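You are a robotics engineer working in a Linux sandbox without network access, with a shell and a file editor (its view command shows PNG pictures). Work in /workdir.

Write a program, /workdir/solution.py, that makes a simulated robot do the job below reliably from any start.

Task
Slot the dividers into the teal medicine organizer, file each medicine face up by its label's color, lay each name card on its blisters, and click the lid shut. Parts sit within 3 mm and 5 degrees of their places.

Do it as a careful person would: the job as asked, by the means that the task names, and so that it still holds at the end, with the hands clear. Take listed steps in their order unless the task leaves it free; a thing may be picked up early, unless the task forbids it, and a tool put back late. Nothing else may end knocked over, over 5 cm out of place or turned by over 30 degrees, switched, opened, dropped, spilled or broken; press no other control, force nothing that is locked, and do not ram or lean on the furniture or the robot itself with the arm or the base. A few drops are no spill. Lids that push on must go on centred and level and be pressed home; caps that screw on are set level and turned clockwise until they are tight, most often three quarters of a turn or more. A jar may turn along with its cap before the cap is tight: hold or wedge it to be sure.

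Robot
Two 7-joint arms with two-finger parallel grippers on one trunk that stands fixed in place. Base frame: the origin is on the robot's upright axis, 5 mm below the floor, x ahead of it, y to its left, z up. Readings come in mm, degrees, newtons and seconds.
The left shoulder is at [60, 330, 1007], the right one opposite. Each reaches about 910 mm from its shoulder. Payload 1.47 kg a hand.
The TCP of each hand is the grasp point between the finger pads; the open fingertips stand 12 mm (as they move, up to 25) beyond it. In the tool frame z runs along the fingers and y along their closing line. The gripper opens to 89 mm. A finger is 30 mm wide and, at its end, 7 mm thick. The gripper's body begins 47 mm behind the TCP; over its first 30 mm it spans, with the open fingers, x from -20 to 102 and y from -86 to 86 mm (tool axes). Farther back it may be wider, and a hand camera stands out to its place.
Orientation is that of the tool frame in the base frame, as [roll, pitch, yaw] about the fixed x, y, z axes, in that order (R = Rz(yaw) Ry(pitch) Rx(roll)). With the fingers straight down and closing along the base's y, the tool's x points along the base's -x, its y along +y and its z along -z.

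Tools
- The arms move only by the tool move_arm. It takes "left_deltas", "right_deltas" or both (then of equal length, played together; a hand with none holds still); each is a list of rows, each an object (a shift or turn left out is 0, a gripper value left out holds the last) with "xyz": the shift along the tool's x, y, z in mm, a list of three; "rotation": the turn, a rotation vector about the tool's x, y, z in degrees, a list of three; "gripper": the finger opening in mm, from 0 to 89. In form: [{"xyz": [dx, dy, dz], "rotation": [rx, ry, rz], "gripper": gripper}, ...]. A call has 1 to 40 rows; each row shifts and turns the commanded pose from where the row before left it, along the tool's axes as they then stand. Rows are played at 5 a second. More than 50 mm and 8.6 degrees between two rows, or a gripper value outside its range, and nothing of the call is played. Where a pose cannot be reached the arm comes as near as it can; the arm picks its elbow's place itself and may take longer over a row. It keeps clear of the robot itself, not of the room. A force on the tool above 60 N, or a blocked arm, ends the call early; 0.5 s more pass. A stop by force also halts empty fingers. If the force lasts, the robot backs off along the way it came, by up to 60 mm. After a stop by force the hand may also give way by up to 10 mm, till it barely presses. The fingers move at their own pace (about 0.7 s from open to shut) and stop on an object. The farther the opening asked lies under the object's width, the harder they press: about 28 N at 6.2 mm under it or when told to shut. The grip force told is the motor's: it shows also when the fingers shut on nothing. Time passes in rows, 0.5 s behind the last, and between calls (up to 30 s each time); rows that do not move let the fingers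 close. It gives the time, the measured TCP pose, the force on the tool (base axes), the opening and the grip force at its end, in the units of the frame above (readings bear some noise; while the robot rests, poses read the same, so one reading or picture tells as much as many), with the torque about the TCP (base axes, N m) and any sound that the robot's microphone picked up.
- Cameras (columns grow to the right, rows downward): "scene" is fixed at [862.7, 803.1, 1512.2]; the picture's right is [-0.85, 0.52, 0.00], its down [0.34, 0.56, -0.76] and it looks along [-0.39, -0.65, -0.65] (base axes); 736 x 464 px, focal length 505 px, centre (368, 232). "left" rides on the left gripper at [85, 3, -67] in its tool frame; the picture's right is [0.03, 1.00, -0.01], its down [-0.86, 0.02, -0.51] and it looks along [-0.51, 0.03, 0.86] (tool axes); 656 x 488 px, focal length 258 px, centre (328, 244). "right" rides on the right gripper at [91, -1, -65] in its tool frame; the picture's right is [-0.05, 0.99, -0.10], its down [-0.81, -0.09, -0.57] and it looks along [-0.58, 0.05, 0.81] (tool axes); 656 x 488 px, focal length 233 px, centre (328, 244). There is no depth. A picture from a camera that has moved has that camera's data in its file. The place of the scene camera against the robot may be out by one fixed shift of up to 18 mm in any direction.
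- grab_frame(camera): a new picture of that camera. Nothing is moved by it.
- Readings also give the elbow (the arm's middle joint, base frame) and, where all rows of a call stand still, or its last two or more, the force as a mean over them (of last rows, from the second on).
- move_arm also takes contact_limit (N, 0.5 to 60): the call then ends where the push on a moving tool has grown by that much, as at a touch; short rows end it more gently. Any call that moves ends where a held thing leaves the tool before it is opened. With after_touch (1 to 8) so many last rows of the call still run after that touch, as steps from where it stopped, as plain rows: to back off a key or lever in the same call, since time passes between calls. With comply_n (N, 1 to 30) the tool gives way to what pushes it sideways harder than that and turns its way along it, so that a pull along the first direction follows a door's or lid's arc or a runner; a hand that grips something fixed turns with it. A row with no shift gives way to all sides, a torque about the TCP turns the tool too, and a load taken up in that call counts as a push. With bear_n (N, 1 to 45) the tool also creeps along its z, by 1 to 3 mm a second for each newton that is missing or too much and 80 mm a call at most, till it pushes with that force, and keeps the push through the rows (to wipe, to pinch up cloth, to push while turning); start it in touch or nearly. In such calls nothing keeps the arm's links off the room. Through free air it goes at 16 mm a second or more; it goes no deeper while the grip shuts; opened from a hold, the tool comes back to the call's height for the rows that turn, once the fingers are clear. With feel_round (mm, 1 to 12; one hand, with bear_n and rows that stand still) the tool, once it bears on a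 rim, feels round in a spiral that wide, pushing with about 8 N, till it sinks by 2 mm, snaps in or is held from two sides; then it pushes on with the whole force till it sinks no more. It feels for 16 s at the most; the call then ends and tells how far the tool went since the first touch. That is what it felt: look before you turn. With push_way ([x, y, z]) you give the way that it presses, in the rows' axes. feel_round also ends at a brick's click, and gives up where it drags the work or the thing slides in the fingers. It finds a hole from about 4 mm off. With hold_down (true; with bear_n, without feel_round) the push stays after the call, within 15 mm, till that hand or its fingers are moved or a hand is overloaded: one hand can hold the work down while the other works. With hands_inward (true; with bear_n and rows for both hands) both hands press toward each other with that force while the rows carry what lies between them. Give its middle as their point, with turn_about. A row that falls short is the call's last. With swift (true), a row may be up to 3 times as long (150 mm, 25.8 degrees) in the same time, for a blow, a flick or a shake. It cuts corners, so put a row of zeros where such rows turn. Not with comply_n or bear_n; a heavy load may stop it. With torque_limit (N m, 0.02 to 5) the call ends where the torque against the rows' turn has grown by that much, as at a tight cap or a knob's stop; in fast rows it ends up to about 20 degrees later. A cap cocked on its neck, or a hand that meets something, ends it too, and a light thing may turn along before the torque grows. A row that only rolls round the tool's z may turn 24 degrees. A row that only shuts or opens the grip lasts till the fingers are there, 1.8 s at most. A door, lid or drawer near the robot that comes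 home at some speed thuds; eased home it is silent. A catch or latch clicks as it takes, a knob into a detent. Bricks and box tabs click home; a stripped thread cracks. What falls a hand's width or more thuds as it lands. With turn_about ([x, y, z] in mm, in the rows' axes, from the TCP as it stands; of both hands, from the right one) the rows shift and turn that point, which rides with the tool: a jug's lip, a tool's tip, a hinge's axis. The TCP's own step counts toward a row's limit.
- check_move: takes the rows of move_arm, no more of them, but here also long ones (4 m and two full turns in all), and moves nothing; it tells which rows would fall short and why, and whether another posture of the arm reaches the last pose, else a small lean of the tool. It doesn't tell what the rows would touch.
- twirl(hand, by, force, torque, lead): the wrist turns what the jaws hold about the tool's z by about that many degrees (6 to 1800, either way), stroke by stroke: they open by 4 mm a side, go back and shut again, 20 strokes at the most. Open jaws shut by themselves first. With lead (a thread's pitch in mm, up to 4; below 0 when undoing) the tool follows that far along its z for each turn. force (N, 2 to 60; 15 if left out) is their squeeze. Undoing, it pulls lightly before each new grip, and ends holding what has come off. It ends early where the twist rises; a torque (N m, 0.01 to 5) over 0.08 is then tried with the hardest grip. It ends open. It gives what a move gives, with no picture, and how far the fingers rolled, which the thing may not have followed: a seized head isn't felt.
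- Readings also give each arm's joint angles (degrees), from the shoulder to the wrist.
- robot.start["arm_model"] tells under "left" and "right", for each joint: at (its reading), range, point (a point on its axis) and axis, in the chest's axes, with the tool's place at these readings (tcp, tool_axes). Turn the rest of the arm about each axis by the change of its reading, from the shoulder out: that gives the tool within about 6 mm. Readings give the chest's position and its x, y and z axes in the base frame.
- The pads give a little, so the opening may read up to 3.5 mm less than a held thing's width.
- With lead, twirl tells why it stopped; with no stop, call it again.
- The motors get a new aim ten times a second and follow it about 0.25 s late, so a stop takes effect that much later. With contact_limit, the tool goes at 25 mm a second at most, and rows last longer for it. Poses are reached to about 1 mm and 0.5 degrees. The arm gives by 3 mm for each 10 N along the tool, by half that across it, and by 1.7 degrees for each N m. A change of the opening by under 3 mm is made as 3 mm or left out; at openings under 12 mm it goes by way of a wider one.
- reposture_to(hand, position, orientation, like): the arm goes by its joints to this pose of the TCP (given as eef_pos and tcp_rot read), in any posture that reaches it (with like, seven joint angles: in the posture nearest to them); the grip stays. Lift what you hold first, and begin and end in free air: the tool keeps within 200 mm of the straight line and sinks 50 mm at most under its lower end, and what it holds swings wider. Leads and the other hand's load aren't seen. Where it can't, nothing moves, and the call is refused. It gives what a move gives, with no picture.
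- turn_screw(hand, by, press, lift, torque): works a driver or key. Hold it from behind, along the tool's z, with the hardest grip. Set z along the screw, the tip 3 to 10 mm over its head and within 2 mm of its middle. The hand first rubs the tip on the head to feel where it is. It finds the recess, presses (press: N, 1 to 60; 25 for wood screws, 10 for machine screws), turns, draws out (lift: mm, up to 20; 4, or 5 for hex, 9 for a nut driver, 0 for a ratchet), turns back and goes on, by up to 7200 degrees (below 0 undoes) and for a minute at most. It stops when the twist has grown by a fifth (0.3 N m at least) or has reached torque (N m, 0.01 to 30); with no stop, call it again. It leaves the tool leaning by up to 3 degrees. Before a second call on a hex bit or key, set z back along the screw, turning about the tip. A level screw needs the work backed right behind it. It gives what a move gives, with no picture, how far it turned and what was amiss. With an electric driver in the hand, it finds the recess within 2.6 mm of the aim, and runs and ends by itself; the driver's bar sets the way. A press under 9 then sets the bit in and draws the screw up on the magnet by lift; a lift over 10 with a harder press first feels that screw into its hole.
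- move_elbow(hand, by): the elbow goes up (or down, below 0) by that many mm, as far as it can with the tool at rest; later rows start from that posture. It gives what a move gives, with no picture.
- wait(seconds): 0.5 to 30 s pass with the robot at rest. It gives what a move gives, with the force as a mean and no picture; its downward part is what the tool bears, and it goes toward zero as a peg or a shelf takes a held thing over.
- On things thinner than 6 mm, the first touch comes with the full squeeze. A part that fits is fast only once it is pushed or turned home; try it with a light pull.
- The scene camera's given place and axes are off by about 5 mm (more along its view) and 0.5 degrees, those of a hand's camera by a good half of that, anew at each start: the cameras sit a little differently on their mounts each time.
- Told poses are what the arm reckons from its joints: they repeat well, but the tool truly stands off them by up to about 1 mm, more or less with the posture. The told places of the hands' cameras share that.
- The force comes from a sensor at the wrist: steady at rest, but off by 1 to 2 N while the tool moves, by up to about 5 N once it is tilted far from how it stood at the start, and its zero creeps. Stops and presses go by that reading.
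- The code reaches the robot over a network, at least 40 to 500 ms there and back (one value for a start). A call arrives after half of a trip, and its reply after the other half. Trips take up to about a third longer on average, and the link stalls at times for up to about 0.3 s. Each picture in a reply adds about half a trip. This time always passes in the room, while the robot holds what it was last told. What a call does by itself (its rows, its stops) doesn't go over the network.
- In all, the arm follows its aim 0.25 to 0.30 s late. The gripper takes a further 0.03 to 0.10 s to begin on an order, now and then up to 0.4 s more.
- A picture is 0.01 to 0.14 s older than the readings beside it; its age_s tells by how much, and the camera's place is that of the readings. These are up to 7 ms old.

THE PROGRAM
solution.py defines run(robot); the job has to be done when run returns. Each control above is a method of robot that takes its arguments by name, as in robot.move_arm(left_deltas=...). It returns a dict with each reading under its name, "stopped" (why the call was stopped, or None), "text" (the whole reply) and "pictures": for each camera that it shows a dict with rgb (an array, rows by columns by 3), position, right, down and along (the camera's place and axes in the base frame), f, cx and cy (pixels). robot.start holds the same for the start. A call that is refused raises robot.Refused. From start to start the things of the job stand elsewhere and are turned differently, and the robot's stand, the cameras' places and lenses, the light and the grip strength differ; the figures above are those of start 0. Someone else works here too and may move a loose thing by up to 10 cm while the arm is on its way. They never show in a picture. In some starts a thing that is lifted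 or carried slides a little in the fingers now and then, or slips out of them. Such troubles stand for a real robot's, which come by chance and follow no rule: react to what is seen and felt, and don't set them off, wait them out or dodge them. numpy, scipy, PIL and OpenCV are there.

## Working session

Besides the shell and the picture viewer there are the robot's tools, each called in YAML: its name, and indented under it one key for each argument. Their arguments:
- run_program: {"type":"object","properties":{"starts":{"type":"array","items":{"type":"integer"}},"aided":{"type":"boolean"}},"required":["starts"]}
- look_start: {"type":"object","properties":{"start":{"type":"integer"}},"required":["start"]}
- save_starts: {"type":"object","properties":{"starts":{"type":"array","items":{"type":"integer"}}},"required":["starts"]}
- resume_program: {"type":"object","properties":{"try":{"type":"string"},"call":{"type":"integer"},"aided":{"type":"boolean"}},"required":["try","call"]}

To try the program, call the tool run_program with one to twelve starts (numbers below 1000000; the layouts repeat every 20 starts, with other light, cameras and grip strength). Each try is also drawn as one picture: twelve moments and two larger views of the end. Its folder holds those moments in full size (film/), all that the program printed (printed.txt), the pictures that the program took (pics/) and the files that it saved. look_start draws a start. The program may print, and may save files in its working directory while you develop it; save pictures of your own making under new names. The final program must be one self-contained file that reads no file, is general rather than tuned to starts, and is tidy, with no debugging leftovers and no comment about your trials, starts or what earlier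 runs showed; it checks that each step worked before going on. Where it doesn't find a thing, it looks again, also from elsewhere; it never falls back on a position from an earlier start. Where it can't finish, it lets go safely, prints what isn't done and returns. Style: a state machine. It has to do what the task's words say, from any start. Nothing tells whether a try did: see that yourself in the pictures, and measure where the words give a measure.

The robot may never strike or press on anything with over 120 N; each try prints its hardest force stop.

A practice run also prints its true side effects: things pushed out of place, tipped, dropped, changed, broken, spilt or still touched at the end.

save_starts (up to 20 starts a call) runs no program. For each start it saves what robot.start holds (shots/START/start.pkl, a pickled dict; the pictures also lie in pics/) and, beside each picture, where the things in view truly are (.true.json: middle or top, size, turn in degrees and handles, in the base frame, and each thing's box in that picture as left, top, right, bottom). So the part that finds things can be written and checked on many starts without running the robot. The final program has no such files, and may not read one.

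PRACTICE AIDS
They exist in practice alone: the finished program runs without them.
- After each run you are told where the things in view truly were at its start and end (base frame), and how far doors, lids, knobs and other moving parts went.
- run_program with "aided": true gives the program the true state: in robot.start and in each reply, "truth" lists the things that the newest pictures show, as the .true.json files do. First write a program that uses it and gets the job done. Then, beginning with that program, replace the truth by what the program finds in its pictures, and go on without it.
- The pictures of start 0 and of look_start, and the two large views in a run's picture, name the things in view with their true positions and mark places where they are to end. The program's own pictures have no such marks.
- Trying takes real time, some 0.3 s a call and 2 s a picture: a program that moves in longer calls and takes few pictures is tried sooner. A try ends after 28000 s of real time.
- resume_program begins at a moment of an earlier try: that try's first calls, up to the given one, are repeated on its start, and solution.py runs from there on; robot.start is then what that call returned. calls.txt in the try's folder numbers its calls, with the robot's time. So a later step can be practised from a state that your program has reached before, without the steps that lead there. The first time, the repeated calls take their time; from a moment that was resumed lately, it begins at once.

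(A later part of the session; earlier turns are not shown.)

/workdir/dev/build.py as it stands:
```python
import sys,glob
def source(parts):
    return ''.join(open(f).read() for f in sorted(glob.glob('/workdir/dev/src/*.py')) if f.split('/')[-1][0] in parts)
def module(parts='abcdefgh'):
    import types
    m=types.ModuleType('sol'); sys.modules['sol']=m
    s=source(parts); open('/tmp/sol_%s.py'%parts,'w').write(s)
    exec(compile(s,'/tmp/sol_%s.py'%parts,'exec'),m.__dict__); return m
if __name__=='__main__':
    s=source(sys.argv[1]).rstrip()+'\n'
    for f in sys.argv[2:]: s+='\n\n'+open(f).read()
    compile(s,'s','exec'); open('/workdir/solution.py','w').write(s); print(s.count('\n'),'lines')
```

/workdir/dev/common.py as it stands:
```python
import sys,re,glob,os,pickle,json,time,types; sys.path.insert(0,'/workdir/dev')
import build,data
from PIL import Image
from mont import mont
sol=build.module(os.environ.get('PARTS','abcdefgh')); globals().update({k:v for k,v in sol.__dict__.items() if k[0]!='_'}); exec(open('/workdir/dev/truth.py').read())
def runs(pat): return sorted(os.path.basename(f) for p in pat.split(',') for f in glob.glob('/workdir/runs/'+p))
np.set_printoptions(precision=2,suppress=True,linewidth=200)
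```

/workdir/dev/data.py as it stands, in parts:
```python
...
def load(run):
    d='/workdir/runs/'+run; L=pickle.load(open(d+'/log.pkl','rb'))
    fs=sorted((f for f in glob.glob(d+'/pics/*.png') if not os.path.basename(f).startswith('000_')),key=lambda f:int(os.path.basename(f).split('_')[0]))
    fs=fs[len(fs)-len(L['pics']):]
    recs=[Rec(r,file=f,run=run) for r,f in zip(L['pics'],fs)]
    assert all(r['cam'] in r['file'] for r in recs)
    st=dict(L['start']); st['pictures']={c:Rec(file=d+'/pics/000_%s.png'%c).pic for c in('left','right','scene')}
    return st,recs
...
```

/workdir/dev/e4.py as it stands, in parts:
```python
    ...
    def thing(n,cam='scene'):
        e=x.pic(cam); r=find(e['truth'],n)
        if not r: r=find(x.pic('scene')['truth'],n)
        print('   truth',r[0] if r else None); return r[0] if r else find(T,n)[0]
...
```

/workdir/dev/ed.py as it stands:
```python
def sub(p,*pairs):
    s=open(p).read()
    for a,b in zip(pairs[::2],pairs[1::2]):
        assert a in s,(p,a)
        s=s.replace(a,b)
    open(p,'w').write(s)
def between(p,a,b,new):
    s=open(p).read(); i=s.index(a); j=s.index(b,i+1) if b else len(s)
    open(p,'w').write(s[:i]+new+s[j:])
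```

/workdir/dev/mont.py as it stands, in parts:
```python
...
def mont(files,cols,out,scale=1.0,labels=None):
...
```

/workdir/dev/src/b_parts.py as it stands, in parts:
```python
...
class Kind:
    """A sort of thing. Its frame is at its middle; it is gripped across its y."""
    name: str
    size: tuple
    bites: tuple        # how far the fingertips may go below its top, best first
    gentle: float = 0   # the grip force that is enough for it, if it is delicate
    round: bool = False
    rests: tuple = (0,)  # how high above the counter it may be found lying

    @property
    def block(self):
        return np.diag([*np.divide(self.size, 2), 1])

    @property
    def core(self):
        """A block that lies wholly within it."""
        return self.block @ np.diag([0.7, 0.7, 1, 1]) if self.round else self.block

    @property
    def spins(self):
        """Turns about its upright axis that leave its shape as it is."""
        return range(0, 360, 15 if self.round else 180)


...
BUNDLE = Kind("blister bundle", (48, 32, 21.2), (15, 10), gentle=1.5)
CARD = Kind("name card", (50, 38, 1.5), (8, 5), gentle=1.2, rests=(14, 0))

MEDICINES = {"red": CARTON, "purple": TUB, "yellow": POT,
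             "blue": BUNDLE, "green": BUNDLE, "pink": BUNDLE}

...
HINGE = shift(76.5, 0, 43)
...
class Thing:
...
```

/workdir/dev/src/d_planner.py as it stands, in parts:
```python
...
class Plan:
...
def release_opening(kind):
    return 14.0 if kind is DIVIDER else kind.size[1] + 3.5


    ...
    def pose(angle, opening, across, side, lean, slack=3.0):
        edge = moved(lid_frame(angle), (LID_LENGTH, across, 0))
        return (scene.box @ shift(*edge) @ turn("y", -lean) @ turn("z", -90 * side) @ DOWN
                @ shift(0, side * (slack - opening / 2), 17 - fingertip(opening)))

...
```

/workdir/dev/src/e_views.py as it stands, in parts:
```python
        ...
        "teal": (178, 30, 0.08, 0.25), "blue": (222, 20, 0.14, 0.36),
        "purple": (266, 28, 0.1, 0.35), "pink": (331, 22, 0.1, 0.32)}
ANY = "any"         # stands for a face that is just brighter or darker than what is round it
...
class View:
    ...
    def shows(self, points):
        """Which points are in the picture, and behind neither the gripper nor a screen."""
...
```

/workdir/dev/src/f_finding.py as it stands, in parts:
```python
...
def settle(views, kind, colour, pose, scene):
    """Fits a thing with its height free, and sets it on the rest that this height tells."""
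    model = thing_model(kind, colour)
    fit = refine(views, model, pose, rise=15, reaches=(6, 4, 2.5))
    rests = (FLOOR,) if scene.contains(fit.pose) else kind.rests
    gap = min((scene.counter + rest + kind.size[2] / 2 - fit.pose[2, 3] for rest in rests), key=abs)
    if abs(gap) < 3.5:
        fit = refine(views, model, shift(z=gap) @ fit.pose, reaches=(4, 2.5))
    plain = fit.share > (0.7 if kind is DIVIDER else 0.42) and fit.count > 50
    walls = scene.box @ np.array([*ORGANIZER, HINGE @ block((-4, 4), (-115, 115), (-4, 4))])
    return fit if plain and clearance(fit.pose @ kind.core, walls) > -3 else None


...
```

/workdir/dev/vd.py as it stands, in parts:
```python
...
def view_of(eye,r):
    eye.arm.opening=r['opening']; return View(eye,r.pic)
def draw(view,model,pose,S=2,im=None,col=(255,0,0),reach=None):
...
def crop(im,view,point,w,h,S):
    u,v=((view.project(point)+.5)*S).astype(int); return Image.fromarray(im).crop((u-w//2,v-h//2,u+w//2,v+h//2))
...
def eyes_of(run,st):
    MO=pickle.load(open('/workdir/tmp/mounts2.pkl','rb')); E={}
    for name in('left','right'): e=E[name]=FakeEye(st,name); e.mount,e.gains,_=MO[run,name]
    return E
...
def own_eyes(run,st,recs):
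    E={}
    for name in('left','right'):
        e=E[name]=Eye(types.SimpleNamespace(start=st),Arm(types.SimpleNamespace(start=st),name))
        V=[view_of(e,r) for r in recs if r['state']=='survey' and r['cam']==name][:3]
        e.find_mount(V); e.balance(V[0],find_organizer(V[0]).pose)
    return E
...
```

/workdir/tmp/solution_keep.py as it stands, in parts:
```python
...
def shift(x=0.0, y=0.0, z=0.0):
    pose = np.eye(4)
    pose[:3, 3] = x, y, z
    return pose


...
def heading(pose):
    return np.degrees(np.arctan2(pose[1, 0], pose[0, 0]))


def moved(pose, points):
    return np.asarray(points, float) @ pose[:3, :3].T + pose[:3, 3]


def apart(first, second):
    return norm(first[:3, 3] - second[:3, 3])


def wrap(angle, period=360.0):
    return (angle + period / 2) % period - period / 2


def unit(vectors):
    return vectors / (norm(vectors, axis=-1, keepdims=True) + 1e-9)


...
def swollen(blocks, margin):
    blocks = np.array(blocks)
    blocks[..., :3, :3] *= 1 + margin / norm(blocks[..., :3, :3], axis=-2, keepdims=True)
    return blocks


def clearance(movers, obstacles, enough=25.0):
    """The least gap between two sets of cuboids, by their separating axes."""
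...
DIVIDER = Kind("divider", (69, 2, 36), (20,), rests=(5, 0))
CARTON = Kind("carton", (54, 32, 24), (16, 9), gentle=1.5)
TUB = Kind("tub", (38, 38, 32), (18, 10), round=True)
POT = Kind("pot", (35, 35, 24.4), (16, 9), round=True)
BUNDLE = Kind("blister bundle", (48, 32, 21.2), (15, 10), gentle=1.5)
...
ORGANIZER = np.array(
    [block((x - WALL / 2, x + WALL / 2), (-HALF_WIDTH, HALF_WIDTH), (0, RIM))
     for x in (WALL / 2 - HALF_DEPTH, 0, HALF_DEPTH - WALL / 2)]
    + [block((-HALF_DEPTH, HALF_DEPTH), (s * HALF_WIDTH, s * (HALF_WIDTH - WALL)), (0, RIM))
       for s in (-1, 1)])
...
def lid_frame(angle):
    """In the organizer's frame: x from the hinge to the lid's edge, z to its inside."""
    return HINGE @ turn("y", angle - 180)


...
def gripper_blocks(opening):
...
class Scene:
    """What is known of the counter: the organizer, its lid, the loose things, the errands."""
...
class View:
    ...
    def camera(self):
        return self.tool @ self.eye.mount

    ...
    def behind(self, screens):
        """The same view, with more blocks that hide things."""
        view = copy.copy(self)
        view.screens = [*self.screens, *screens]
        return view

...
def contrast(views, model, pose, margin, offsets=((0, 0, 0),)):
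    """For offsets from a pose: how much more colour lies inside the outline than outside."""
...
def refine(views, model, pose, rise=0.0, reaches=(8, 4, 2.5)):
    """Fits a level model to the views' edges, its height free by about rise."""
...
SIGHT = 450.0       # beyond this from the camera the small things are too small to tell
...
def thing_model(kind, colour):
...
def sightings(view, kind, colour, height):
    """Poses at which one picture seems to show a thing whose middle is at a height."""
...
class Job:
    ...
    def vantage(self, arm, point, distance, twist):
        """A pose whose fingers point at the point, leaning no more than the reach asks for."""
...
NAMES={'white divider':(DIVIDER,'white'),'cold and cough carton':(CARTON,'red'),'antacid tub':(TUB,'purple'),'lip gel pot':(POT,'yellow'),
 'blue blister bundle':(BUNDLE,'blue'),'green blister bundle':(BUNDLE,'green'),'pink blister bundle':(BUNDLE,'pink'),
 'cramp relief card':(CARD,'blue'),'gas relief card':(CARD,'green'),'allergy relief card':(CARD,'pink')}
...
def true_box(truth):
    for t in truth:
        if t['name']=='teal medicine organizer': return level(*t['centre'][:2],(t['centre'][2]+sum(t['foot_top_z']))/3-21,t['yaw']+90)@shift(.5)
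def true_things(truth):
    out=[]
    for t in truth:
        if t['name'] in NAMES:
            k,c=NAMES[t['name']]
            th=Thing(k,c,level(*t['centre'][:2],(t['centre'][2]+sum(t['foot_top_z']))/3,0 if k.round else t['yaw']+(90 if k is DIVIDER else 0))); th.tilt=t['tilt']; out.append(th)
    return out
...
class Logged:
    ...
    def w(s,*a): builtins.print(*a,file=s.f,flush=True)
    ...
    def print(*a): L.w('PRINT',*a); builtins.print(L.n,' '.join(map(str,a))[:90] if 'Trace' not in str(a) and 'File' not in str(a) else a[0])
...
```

View /workdir/tmp/m.png

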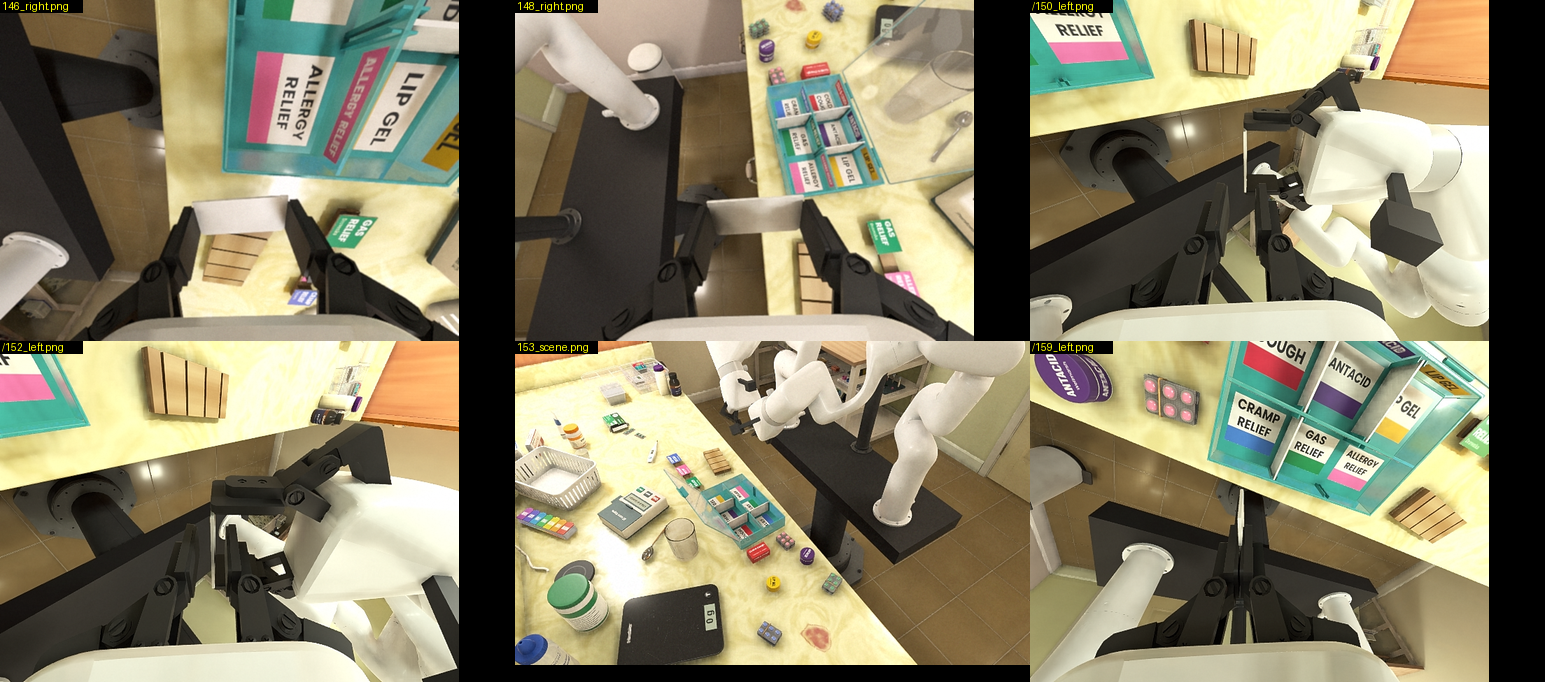

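```bash
cd /workdir
python3 - <<'E'
import sys; sys.path.insert(0,'dev')
from ed import *
sub('dev/src/d_planner.py','kind.size[1] + 3.5','kind.size[1] + 3.0')
E
cat > /tmp/t1.py <<'E'
import sys; sys.path.insert(0,'/workdir/dev')
from vd import *
ims=[];lab=[]
for run in runs('009_start113,009_start114,009_start116,009_start120'):
    st,recs=data.load(run); E=own_eyes(run,st,recs); R=recs[:6]; B=recs[6]['box']; sc=Scene(box=B)
    V=[view_of(E[r['cam']],r).behind(B@ORGANIZER) for r in R]; T=[t for r in R for t in true_things(r['truth']) if t.kind is DIVIDER]
    U=[]
    for t in T:
        if all(apart(t.pose,u.pose)>5 for u in U): U.append(t)
    for t in U:
        near=[o for o in V if apart(t.pose,o.camera)<SIGHT+50]; m=thing_model(DIVIDER,'white')
        f=refine(near,m,t.pose,rise=15,reaches=(6,4,2.5))
        print(run,t.pose[:3,3],'%.2f %d %.1f'%(f.share,f.count,apart(f.pose,t.pose)),'%.2f'%(contrast(near,m,f.pose,2.5)[0]*f.share),[('%.2f'%refine([v],m,f.pose,reaches=(2.5,)).share,int(apart(v.camera,t.pose))) for v in near])
    print([[round(min(apart(p,u.pose) for u in U)) for p in sightings(v,DIVIDER,'white',B[2,3]+23)] for v in V])
    c=np.mean([u.pose[:3,3] for u in U],0)
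    for i in(0,3,4,5): ims.append(crop(draw(V[i],None,None),V[i],c,340,280,2)); lab.append('%s %d'%(run,i))
mont(ims,4,'/workdir/tmp/m.png',1,lab)
E
python3 /tmp/t1.py
```

```text
009_start113 [542. -85. 835.] 0.66 207 1.9 0.33 [('0.84', 254), ('0.00', 419), ('0.00', 476), ('0.30', 280), ('0.62', 248), ('0.94', 247)]
009_start113 [ 532. -116.  835.] 0.87 209 1.3 0.63 [('0.67', 271), ('0.00', 443), ('0.79', 299), ('1.00', 245), ('0.94', 246)]
009_start113 [ 522. -147.  835.] 0.91 201 1.4 0.70 [('0.00', 290), ('0.00', 468), ('0.78', 320), ('0.98', 247), ('1.00', 249)]
009_start113 [ 513. -177.  835.] 0.93 155 1.6 0.72 [('0.00', 312), ('0.00', 493), ('0.85', 342), ('0.98', 253), ('0.98', 256)]
[[121, 182, 179, 226, 185, 125, 170, 226, 1, 209, 299], [219, 221, 210, 255, 589, 254, 259, 255, 300, 271, 300, 301, 578], [], [187, 125, 211, 254, 260, 199, 235, 132, 310, 1, 2, 300, 267, 275, 1, 64, 1], [158, 161, 204, 180, 246, 144, 1, 180, 227, 222, 99, 204, 271, 226, 1, 2, 2, 1, 1], [385, 1, 1, 1, 0, 1, 0, 259, 388, 383, 257, 0]]
009_start114 [494. -68. 849.] 0.85 187 2.9 0.67 [('0.00', 258), ('0.00', 429), ('1.00', 272), ('0.98', 232), ('0.95', 253)]
009_start114 [ 491. -100.  849.] 0.95 208 3.1 0.75 [('0.00', 280), ('0.00', 456), ('0.94', 295), ('1.00', 235), ('0.93', 254)]
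009_start114 [ 489. -132.  849.] 0.94 174 2.8 0.68 [('0.00', 304), ('0.00', 484), ('0.93', 320), ('1.00', 244), ('0.95', 259)]
009_start114 [ 486. -164.  849.] 0.81 127 14.7 0.45 [('0.00', 329), ('0.00', 346), ('0.75', 255), ('0.87', 267)]
[[273, 144, 248, 220, 273, 184, 330, 220, 220, 404, 170], [249, 588, 314, 277], [652], [166, 253, 221, 260, 2, 2, 267, 2, 244, 278, 267, 285, 2], [259, 222, 292, 1, 1, 2, 1, 235, 1, 224, 292, 1, 1, 1, 283], [1, 1, 2, 1, 1, 409, 2, 3, 409]]
009_start116 [ 442. -167.  845.] 0.93 204 0.6 0.62 [('1.00', 283), ('0.00', 458), ('0.85', 303), ('0.97', 241), ('1.00', 235)]
009_start116 [ 453. -197.  845.] 0.93 172 0.4 0.73 [('1.00', 307), ('0.00', 484), ('0.93', 327), ('0.81', 251), ('0.95', 233)]
009_start116 [ 464. -227.  845.] 0.86 124 1.1 0.63 [('0.00', 332), ('0.94', 353), ('0.67', 265), ('1.00', 236)]
009_start116 [ 476. -257.  845.] 0.62 80 0.2 0.28 [('0.00', 359), ('1.00', 380), ('0.23', 282), ('1.00', 243)]
[[183, 281, 174, 233, 248, 298, 1, 271, 456, 290, 222, 153, 318, 174, 233, 318], [264, 264, 315, 330, 310, 312, 315, 324, 264, 246, 550, 554], [], [266, 241, 179, 246, 526, 284, 185, 179, 1, 307, 233, 354], [295, 238, 0, 187, 291, 170, 1, 271, 169, 261], [1, 1, 329, 1, 0, 1, 1, 1, 0]]
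009_start120 [505.  38. 843.] 0.80 157 0.6 0.55 [('0.56', 222), ('0.00', 387), ('0.00', 493), ('0.95', 236), ('0.79', 254), ('1.00', 252)]
009_start120 [534.  -9. 848.] 0.91 189 0.7 0.69 [('0.56', 248), ('0.00', 421), ('1.00', 268), ('0.98', 257), ('0.97', 235)]
009_start120 [553. -35. 848.] 0.99 182 1.2 0.84 [('0.00', 269), ('0.00', 444), ('1.00', 292), ('0.97', 268), ('1.00', 234)]
009_start120 [571. -61. 848.] 0.72 127 0.9 0.39 [('0.00', 292), ('0.00', 467), ('0.67', 317), ('0.42', 281), ('1.00', 238)]
[[204, 209, 214, 101, 171, 208, 101, 119, 162, 174, 210, 219, 495, 190, 121, 214, 229], [524, 251, 471, 249, 251, 522, 367, 524], [710], [1, 1, 105, 105, 1, 6, 189, 205, 272], [153, 4, 190, 5, 115, 216, 214, 234, 176, 206, 1, 244, 1, 234, 1, 234, 199, 226, 244], [1, 1, 1, 1, 1, 1, 1]]
```

View /workdir/tmp/m.png

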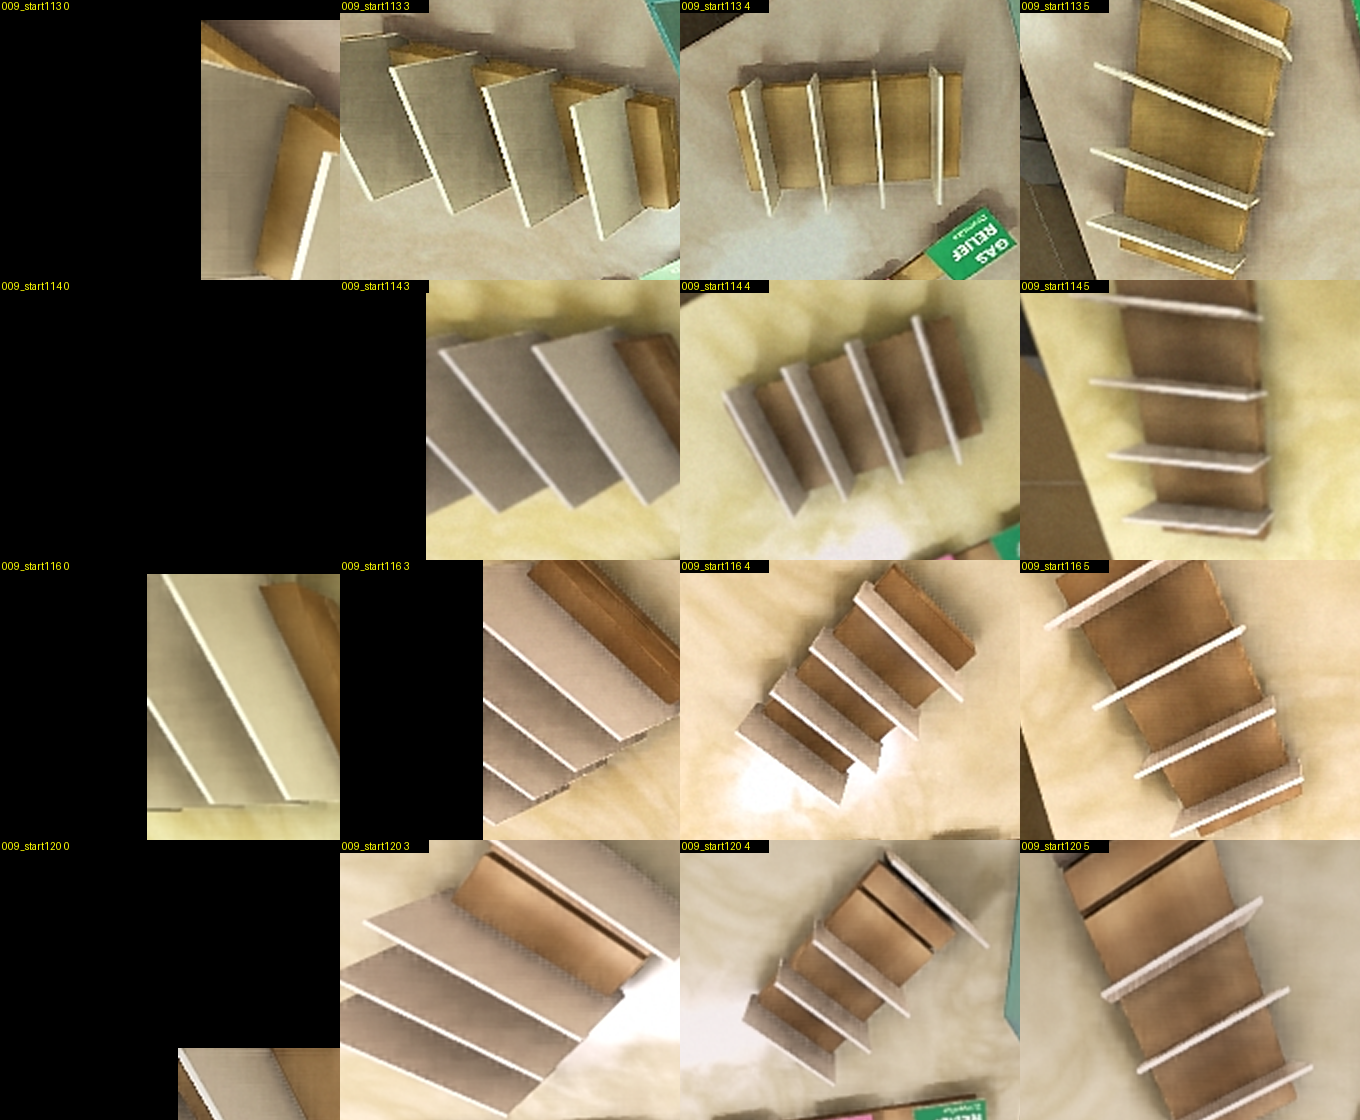

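```bash
cd /workdir && python3 - <<'E'
import sys; sys.path.insert(0,'dev')
from ed import *
sub('dev/src/b_parts.py','''rests=(14, 0))
''','''rests=(14, 0))
HOLDER = Kind("divider holder", (128, 60, 15))
REST = Kind("card rest", (198, 23, 14))
''','    bites: tuple        #','    bites: tuple = ()   #')
sub('dev/src/e_views.py','''"pink": (331, 22, 0.1, 0.32)}''','''"pink": (331, 22, 0.1, 0.32), "wood": (28, 14, 0.25, 0.5)}''')
between('dev/src/f_finding.py','''    walls = scene.box @ np.array([*ORGANIZER, HINGE''',None,'''    walls = scene.box @ np.array([*ORGANIZER, HINGE @ block((-4, 6), (-115, 115), (-43, 0))])
    return fit if plain and clearance(fit.pose, walls) > 3 else None


def nearest(views, pose, count):
    """The views that show a place from nearest by."""
    showing = [view for view in views if view.shows(pose[None, :3, 3])[0]]
    return sorted(showing, key=lambda view: apart(pose, view.camera))[:count]


def find_things(views, kind, colour, scene):
    """Where the views agree on things of that kind and colour, the plainest first."""
    found = []
    for view in views:
        for pose in sightings(view, kind, colour, scene.counter + kind.rests[0] + kind.size[2] / 2):
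            near = nearest(views, pose @ shift(z=kind.size[2] / 2), 2)
            fit = len(near) == 2 and settle(near, kind, colour, pose, scene)
            if fit:
                rating = contrast(near, thing_model(kind, colour), fit.pose, 2.5)[0] * fit.share
                found.append((rating, fit.pose))
    things = []
    for rating, pose in sorted(found, key=lambda option: -option[0]):
        if rating > 0.14 and all(apart(pose, thing.pose) > 18 for thing in things):
            things.append(Thing(kind, colour, pose))
            things[-1].rating = rating
    return things


''')
E
cat > dev/mk_eyes.py <<'E'
import sys; sys.path.insert(0,'/workdir/dev')
from vd import *
p='/workdir/tmp/mounts2.pkl'; MO=pickle.load(open(p,'rb'))
for run in runs(sys.argv[1]):
    st,recs=data.load(run)
    for n,e in own_eyes(run,st,recs).items(): MO[run,n]=e.mount,e.gains,None
pickle.dump(MO,open(p,'wb'))
E
python3 dev/mk_eyes.py '009*'
cat > dev/t_survey.py <<'E'
import os; os.environ['PARTS']='abcdef'; os.environ['OMP_NUM_THREADS']='1'
import sys; sys.path.insert(0,'/workdir/dev')
from vd import *
from multiprocessing import Pool
NAMES.update({'divider holder':(HOLDER,'wood'),'card rest':(REST,'wood')})
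def one(run):
    ims=[]; lab=[]; out=[]; S=[]
    st,recs=data.load(run); E=eyes_of(run,st); R=[r for r in recs if r['state']=='survey'][-6:]; B=true_box(R[0]['truth']); sc=Scene(box=B)
    V=[view_of(E[r['cam']],r).behind(B@ORGANIZER) for r in R]; T=sum((true_things(r['truth']) for r in R),[])
    for kind,colour in {(t.kind,t.colour) for t in T}:
        if sys.argv[2:] and kind.name not in sys.argv[2]: continue
        n=0; N=4 if kind is DIVIDER else 1
        for t in find_things(V,kind,colour,sc):
            u=min((u for u in T if (u.kind,u.colour)==(kind,colour)),key=lambda u:apart(u.pose,t.pose)); d=apart(u.pose,t.pose); a=0 if kind.round else abs(wrap(heading(inv(u.pose)@t.pose),180))
            S.append((kind.name,d<15,t.rating))
            if (d>4.5 or a>5) and n<N:
                v=nearest(V,t.pose@shift(z=kind.size[2]/2),1)[0]
                ims.append(crop(draw(v,thing_model(kind,colour),t.pose,reach=2.5),v,t.pose[:3,3],240,240,2)); lab.append('%s %s %.1f after %d'%(run[9:],kind.name[-6:],d,n))
            n+=d<15
        if n<N: out.append('%s %s %s %d'%(run[9:],kind.name,colour,n))
    return ims,lab,out,S
cv2.setNumThreads(1)
ims,lab,out,S=[sum(x,[]) for x in zip(*Pool(2).map(one,runs(sys.argv[1])))]
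print('missed',out); print(lab)
for k in sorted({s[0] for s in S}): print(k,np.sort([s[2] for s in S if s[:2]==(k,True)])[:5],'false',np.sort([s[2] for s in S if s[:2]==(k,False)])[::-1][:8],sum(s[:2]==(k,False) for s in S))
if ims: mont(ims[:18],6,'/workdir/tmp/m.png',1,lab)
E
time python3 dev/t_survey.py '007*,008*,009*'
```

```text
missed ['0 card rest wood 0', '0 blister bundle blue 0', '0 divider holder wood 0', '0 divider white 3', '2 card rest wood 0', '9 card rest wood 0', '101 card rest wood 0', '103 card rest wood 0', '103 divider white 3', '104 card rest wood 0', '104 carton red 0', '105 card rest wood 0', '106 card rest wood 0', '106 divider holder wood 0', '107 card rest wood 0', '108 card rest wood 0', '110 pot yellow 0', '110 card rest wood 0', '112 card rest wood 0', '115 card rest wood 0', '115 divider holder wood 0', '117 card rest wood 0', '119 card rest wood 0', '119 divider holder wood 0', '111 card rest wood 0', '111 divider holder wood 0', '113 card rest wood 0', '114 card rest wood 0', '114 divider holder wood 0', '116 card rest wood 0', '116 divider white 3', '118 card rest wood 0', '118 divider holder wood 0', '120 card rest wood 0', '120 divider holder wood 0']
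['112 holder 17.8 after 0', '115 bundle 5.1 after 0', '117 carton 4.5 after 0', '111 tub 9.4 after 0', '114 ivider 5.2 after 0', '114 ivider 12.4 after 1', '114 ivider 5.2 after 2', '114 ivider 14.2 after 3', '116 d rest 283.8 after 0', '116 d rest 272.5 after 0', '118 bundle 5.4 after 0']
blister bundle [0.31 0.36 0.37 0.41 0.48] false [0.25 0.21 0.19 0.19 0.18 0.18 0.17 0.16] 13
card rest [] false [0.21 0.21] 2
carton [0.26 0.26 0.28 0.28 0.3 ] false [0.17 0.16 0.16 0.15] 4
divider [0.39 0.39 0.42 0.44 0.45] false [0.37] 1
divider holder [0.14 0.14 0.16 0.16 0.17] false [0.14] 1
name card [0.27 0.27 0.3  0.3  0.31] false [0.24 0.24 0.23 0.23 0.22 0.21 0.21 0.21] 25
pot [0.21 0.29 0.31 0.31 0.33] false [] 0
tub [0.23 0.25 0.26 0.29 0.3 ] false [] 0
real	3m47.852s
user	6m39.017s
sys	0m22.388s
```

```bash
cd /workdir && cat > /tmp/t1.py <<'E'
import sys; sys.path.insert(0,'/workdir/dev')
from vd import *
NAMES.update({'divider holder':(HOLDER,'wood'),'card rest':(REST,'wood')})
ims=[];lab=[]
for run,kind,colour in (('007_start0',BUNDLE,'blue'),('008_start104',CARTON,'red'),('008_start110',POT,'yellow'),('009_start111',TUB,'purple'),('009_start114',DIVIDER,'white'),('009_start118',BUNDLE,'blue'),('009_start118',HOLDER,'wood'),('009_start120',HOLDER,'wood'),('009_start114',HOLDER,'wood')):
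    st,recs=data.load(run); E=eyes_of(run,st); R=[r for r in recs if r['state']=='survey'][-6:]; B=true_box(R[0]['truth']); sc=Scene(box=B)
    V=[view_of(E[r['cam']],r).behind(B@ORGANIZER) for r in R]; t=[t for r in R for t in true_things(r['truth']) if t.kind is kind and t.colour==colour][0]
    near=nearest(V,t.pose@shift(z=kind.size[2]/2),2); m=thing_model(kind,colour)
    f=refine(near,m,t.pose,rise=15,reaches=(6,4,2.5))
    print(run,kind.name,(inv(B)@t.pose)[:2,3],'%.2f %d'%(f.share,f.count),(inv(t.pose)@f.pose)[:3,3],'%.2f'%(contrast(near,m,f.pose,2.5)[0]*f.share),[(V.index(v),'%.2f'%refine([v],m,f.pose,reaches=(2.5,)).share,int(apart(v.camera,t.pose))) for v in near])
    for v in (near*2)[:2]: ims.append(crop(draw(v,m,t.pose,reach=4),v,t.pose[:3,3],250,250,2)); lab.append(run)
mont(ims,6,'/workdir/tmp/m.png',1,lab)
E
python3 /tmp/t1.py
```

```text
007_start0 blister bundle [-139.42  346.53] 0.92 61 [1.04 0.11 1.09] 0.67 [(1, '0.91', 338)]
008_start104 carton [144.05 141.54] 0.81 113 [ 0.15  2.17 -2.31] 0.45 [(1, '0.81', 312)]
008_start110 pot [145.07 157.02] 0.63 52 [ 2.53  0.13 -5.01] 0.23 [(1, '0.63', 302)]
009_start111 tub [186.  320.2] 0.79 143 [-5.69 -1.06  7.28] 0.36 [(2, '0.74', 280), (1, '0.81', 382)]
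009_start114 divider [ -50.46 -197.86] 0.87 135 [ -0.35   0.63 -11.88] 0.65 [(4, '0.97', 232), (5, '0.87', 253)]
009_start118 blister bundle [129.62 346.92] 0.91 120 [ 0.78 -1.98 -5.24] 0.50 [(2, '0.92', 277), (1, '0.89', 365)]
009_start118 divider holder [ -83.72 -286.5 ] 0.53 318 [-0.14 -0.57 -0.12] 0.12 [(4, '0.44', 264), (5, '0.62', 279)]
009_start120 divider holder [  32.93 -217.45] 0.51 302 [-1.38 -0.29 -0.67] 0.13 [(5, '0.50', 250), (4, '0.51', 275)]
009_start114 divider holder [ -59.45 -245.18] 0.40 239 [ 1.08  0.71 -0.15] 0.09 [(4, '0.33', 254), (5, '0.50', 270)]
```

View /workdir/tmp/m.png

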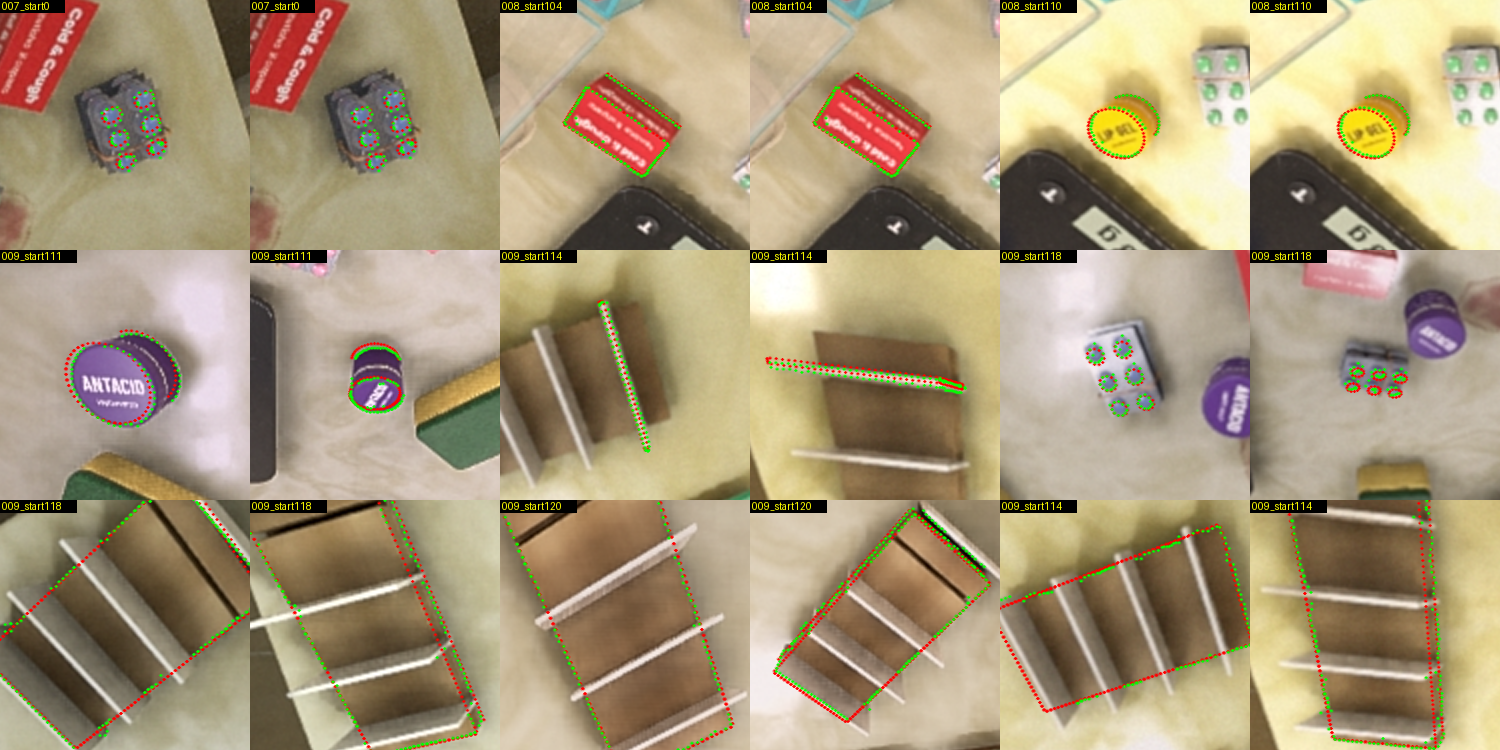

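```bash
cd /workdir && cat > dev/t_tour.py <<'E'
import sys; sys.path.insert(0,'/workdir/dev')
from vd import *
rng=np.random.default_rng(0)
C=[(20,0,150,45)]+[(x,y,d,t) for x in(-100,-40,20,80,130) for y in(120,190,260,330,400) for d in(180,) for t in(40,80,120,160)]
D=[];U=[];W=[]
for n in range(20):
    st=pickle.load(open('/workdir/shots/%d/start.pkl'%n,'rb')); tr=[]
    for f in glob.glob('/workdir/shots/%d/pics/*scene*.true.json'%n):
        j=json.load(open(f)); tr+=j if isinstance(j,list) else j['things']
    job=Job(types.SimpleNamespace(start=st)); B=job.scene.box=true_box(tr); job.scene.lid=122
    P=np.array([(t.pose@shift(z=t.kind.size[2]/2))[:3,3] for t in true_things(tr)]); P=np.concatenate([P+np.c_[rng.normal(0,s,(len(P),2)),0*P[:,0]] for s in(15,25,45)])
    d=np.full((len(C),2,len(P)),1e3); u=np.zeros((len(C),2,len(P),3)); w=np.zeros(len(C))
    for i,(x,y,dist,tw) in enumerate(C):
        for k,arm in enumerate(job.arms):
            p=job.vantage(arm,moved(B,(x,y*arm.side,0)),dist,tw)
            if p is None: w[i]+=1; continue
            v=job.eyes[arm].first; v.tool=p; v.screens=[*p@swollen(gripper_blocks(89)[:10],2),*B@ORGANIZER,B@lid_frame(122)@block((0,156),(-115,115),(-2,2))]
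            r=P-v.camera[:3,3]; d[i,k]=np.where(v.shows(P),norm(r,axis=1),1e3); u[i,k]=unit(r)
    D.append(d);U.append(u);W.append(w)
D=np.concatenate(D,2);U=np.concatenate(U,2);W=sum(W)
def score(S,full=False):
    d=D[S].reshape(-1,D.shape[2]); u=U[S].reshape(-1,D.shape[2],3); o=d.argsort(0)[:3]; j=np.arange(d.shape[1]); d=d[o,j]; u=u[o,j]
    a=np.max([np.where((d[i]<450)&(d[k]<450),np.degrees(np.arccos(np.clip((u[i]*u[k]).sum(1),-1,1))),0) for i,k in((0,1),(0,2),(1,2))],0)
    if full: return (d<450).mean(1),np.percentile(d,95,axis=1),np.percentile(a,(2,10,50))
    return (np.clip(25-a,0,25)**2/625+np.clip(d[0]-270,0,200)/100+np.clip(d[1]-300,0,200)/200).mean()+W[S].sum()/200
for rep in range(4):
    S=[0,*rng.integers(1,len(C),4)]
    for it in range(12): i=1+it%4; S[i]=min(range(1,len(C)),key=lambda c:score(S[:i]+[c]+S[i+1:]))
    print([C[i] for i in S],round(score(S),3),*score(S,1))
E
time python3 dev/t_tour.py
```

```text
[(20, 0, 150, 45), (20, 330, 180, 80), (-40, 260, 180, 40), (80, 330, 180, 160), (130, 190, 180, 160)] 0.017 [1.   1.   0.98] [269.23 304.86 372.65] [39.69 46.82 59.9 ]
[(20, 0, 150, 45), (20, 260, 180, 80), (80, 330, 180, 160), (80, 260, 180, 120), (20, 330, 180, 40)] 0.023 [1.   1.   0.98] [264.53 312.6  355.68] [27.13 37.87 45.93]
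[(20, 0, 150, 45), (-40, 260, 180, 40), (130, 260, 180, 40), (20, 330, 180, 120), (130, 190, 180, 160)] 0.016 [1.   1.   0.96] [272.5  298.3  386.26] [30.88 35.12 44.54]
[(20, 0, 150, 45), (130, 190, 180, 160), (80, 260, 180, 40), (-100, 330, 180, 160), (80, 330, 180, 120)] 0.016 [1.   1.   0.95] [260.62 310.78 461.35] [26.02 30.06 39.01]
real	0m4.821s
user	0m4.909s
sys	0m0.100s
```

```bash
cd /workdir && cat > /tmp/t1.py <<'E'
import sys; sys.path.insert(0,'/workdir/dev')
from vd import *
tall={}; Y=[]; K={}
for d in sorted(glob.glob('/workdir/shots/*')):
    f=glob.glob(d+'/pics/*scene*.true.json')[0]; j=json.load(open(f)); tr=j if isinstance(j,list) else j['things']; B=true_box(tr)
    Y.append([round(wrap(t['yaw']-heading(B)+90)) for t in tr if t['name'].endswith('relief card')])
    for t in tr:
        p=moved(inv(B),t['centre']); h=t['foot_top_z'][1]-B[2,3]
        if t['name'] in NAMES: K.setdefault(t['name'],set()).add((t['tilt'],*t['size']))
        if h>60 and p[0]<420 and abs(p[1])<600 and 'organizer' not in t['name']: tall.setdefault(t['name'],[]).append((round(p[0]),round(p[1]),round(h)))
print(Y); print({k:min(v) for k,v in tall.items()}); print(K)
E
python3 /tmp/t1.py; cat dev/t_plan.py
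```

```text
import sys,pickle,json,time,types; sys.path.insert(0,'dev')
import build; m=build.module('abcd'); globals().update({k:v for k,v in m.__dict__.items() if k[0]!='_'}); exec(open('dev/truth.py').read())
for s in (map(int,sys.argv[1:]) if sys.argv[1:] else range(20)):
    rob=types.SimpleNamespace(start=pickle.load(open(f'shots/{s}/start.pkl','rb')))
    T=json.load(open(f'shots/{s}/pics/000_scene.true.json'))['things']
    arms=[Arm(rob,'left'),Arm(rob,'right')]; sc=Scene(true_box(T),122,true_things(T),true_errands())
    t0=time.time(); out=[]
    for e in sc.errands:
        th=min((t for t in sc.things if t.kind is e.kind and t.colour==e.colour),key=lambda t:apart(t.pose,sc.box))
        p=plan_transfer(arms,th,sc.box@e.seat,sc)
        if e.kind is not DIVIDER and not e.kind.round:
            q=plan_transfer(arms,th,sc.box@e.seat@turn('z',90),sc)
            if e.kind is CARD: out.append('%.0f/%.0f'%(p.cost if p else 999,q.cost if q else 999))
            if p is None or q and q.cost<p.cost-8: p=q; e.seat=e.seat@turn('z',90)
        if p is None: out.append('%s%s NONE'%(e.kind.name[:3],e.colour[0]))
        else:
            lean=np.degrees(np.arcsin(p.hold[0,2])); ob=sc.obstacles(th)
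            g=clearance(p.pick(th.pose)@gripper_blocks(p.opening),ob)
            a=p.arm; a.pose=backed_off(p.pick(th.pose)); a.reply=dict(a.reply); a.reply[a.name+'_joint angles']=[0]*6+[a.posture(a.pose)[1]-180]
            try: n=len(plan_route(a,raised(p.place(sc.box@e.seat)),np.array([*gripper_blocks(e.kind.size[1]),inv(p.hold)@e.kind.block]),sc,ob))
            except Setback: n=-1
            if abs(lean)>6 or g<3 or n<0 or n>38 or (a.name=='left')!=(e.stage==1): out.append('%s%s %s c%.0f l%.0f g%.1f n%d'%(e.kind.name[:3],e.colour[0],p.arm.name[0],p.cost,lean,g,n))
        sc.things.remove(th); e.done=True
    print(s,'%.1fs'%(time.time()-t0),' | '.join(out))Traceback (most recent call last):
  File "/tmp/t1.py", line 8, in <module>
    p=moved(inv(B),t['centre']); h=t['foot_top_z'][1]-B[2,3]
                                   ~^^^^^^^^^^^^^^
KeyError: 'foot_top_z'
```

```bash
cd /workdir && sed -i "s/    for t in tr:/    for t in [t for t in tr if 'foot_top_z' in t]:/" /tmp/t1.py && python3 /tmp/t1.py | cut -c1-1500
```

```text
[[7, 7, 7], [-12, -12, -12], [2, 2, 2], [7, 7, 7], [-12, -12, -12], [-7, -7, -7], [18, 18, 18], [-6, -6, -6], [-16, -16, -16], [18, 18, 18], [-2, -2, -2], [-1, -1, -1], [-9, -9, -9], [17, 17, 17], [-35, -35, -35], [14, 14, 14], [-7, -7, -7], [7, 7, 7], [-12, -12, -12], [-7, -7, -7], [18, 18, 18], [-10, -10, -10], [-13, -13, -13], [-3, -3, -3], [0, 0, 0], [18, 18, 18], [-10, -10, -10], [7, 7, 7], [-12, -12, -12], [-7, -7, -7], [18, 18, 18], [-13, -13, -13], [7, 7, 7], [-12, -12, -12], [-3, -3, -3], [0, 0, 0], [2, 2, 2], [2, 2, 2], [-35, -35, -35], [14, 14, 14]]
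{}
{'white divider': {(0, 2.0, 69.0, 36.0)}, 'cold and cough carton': {(0, 54.0, 32.0, 24.0)}, 'antacid tub': {(0, 38.0, 38.0, 32.0)}, 'lip gel pot': {(0, 35.0, 35.0, 24.0)}, 'blue blister bundle': {(0, 48.0, 32.0, 21.0)}, 'cramp relief card': {(0, 50.0, 38.0, 2.0)}, 'green blister bundle': {(0, 48.0, 32.0, 21.0)}, 'gas relief card': {(0, 50.0, 38.0, 2.0)}, 'pink blister bundle': {(0, 48.0, 32.0, 21.0)}, 'allergy relief card': {(0, 50.0, 38.0, 2.0)}}
```

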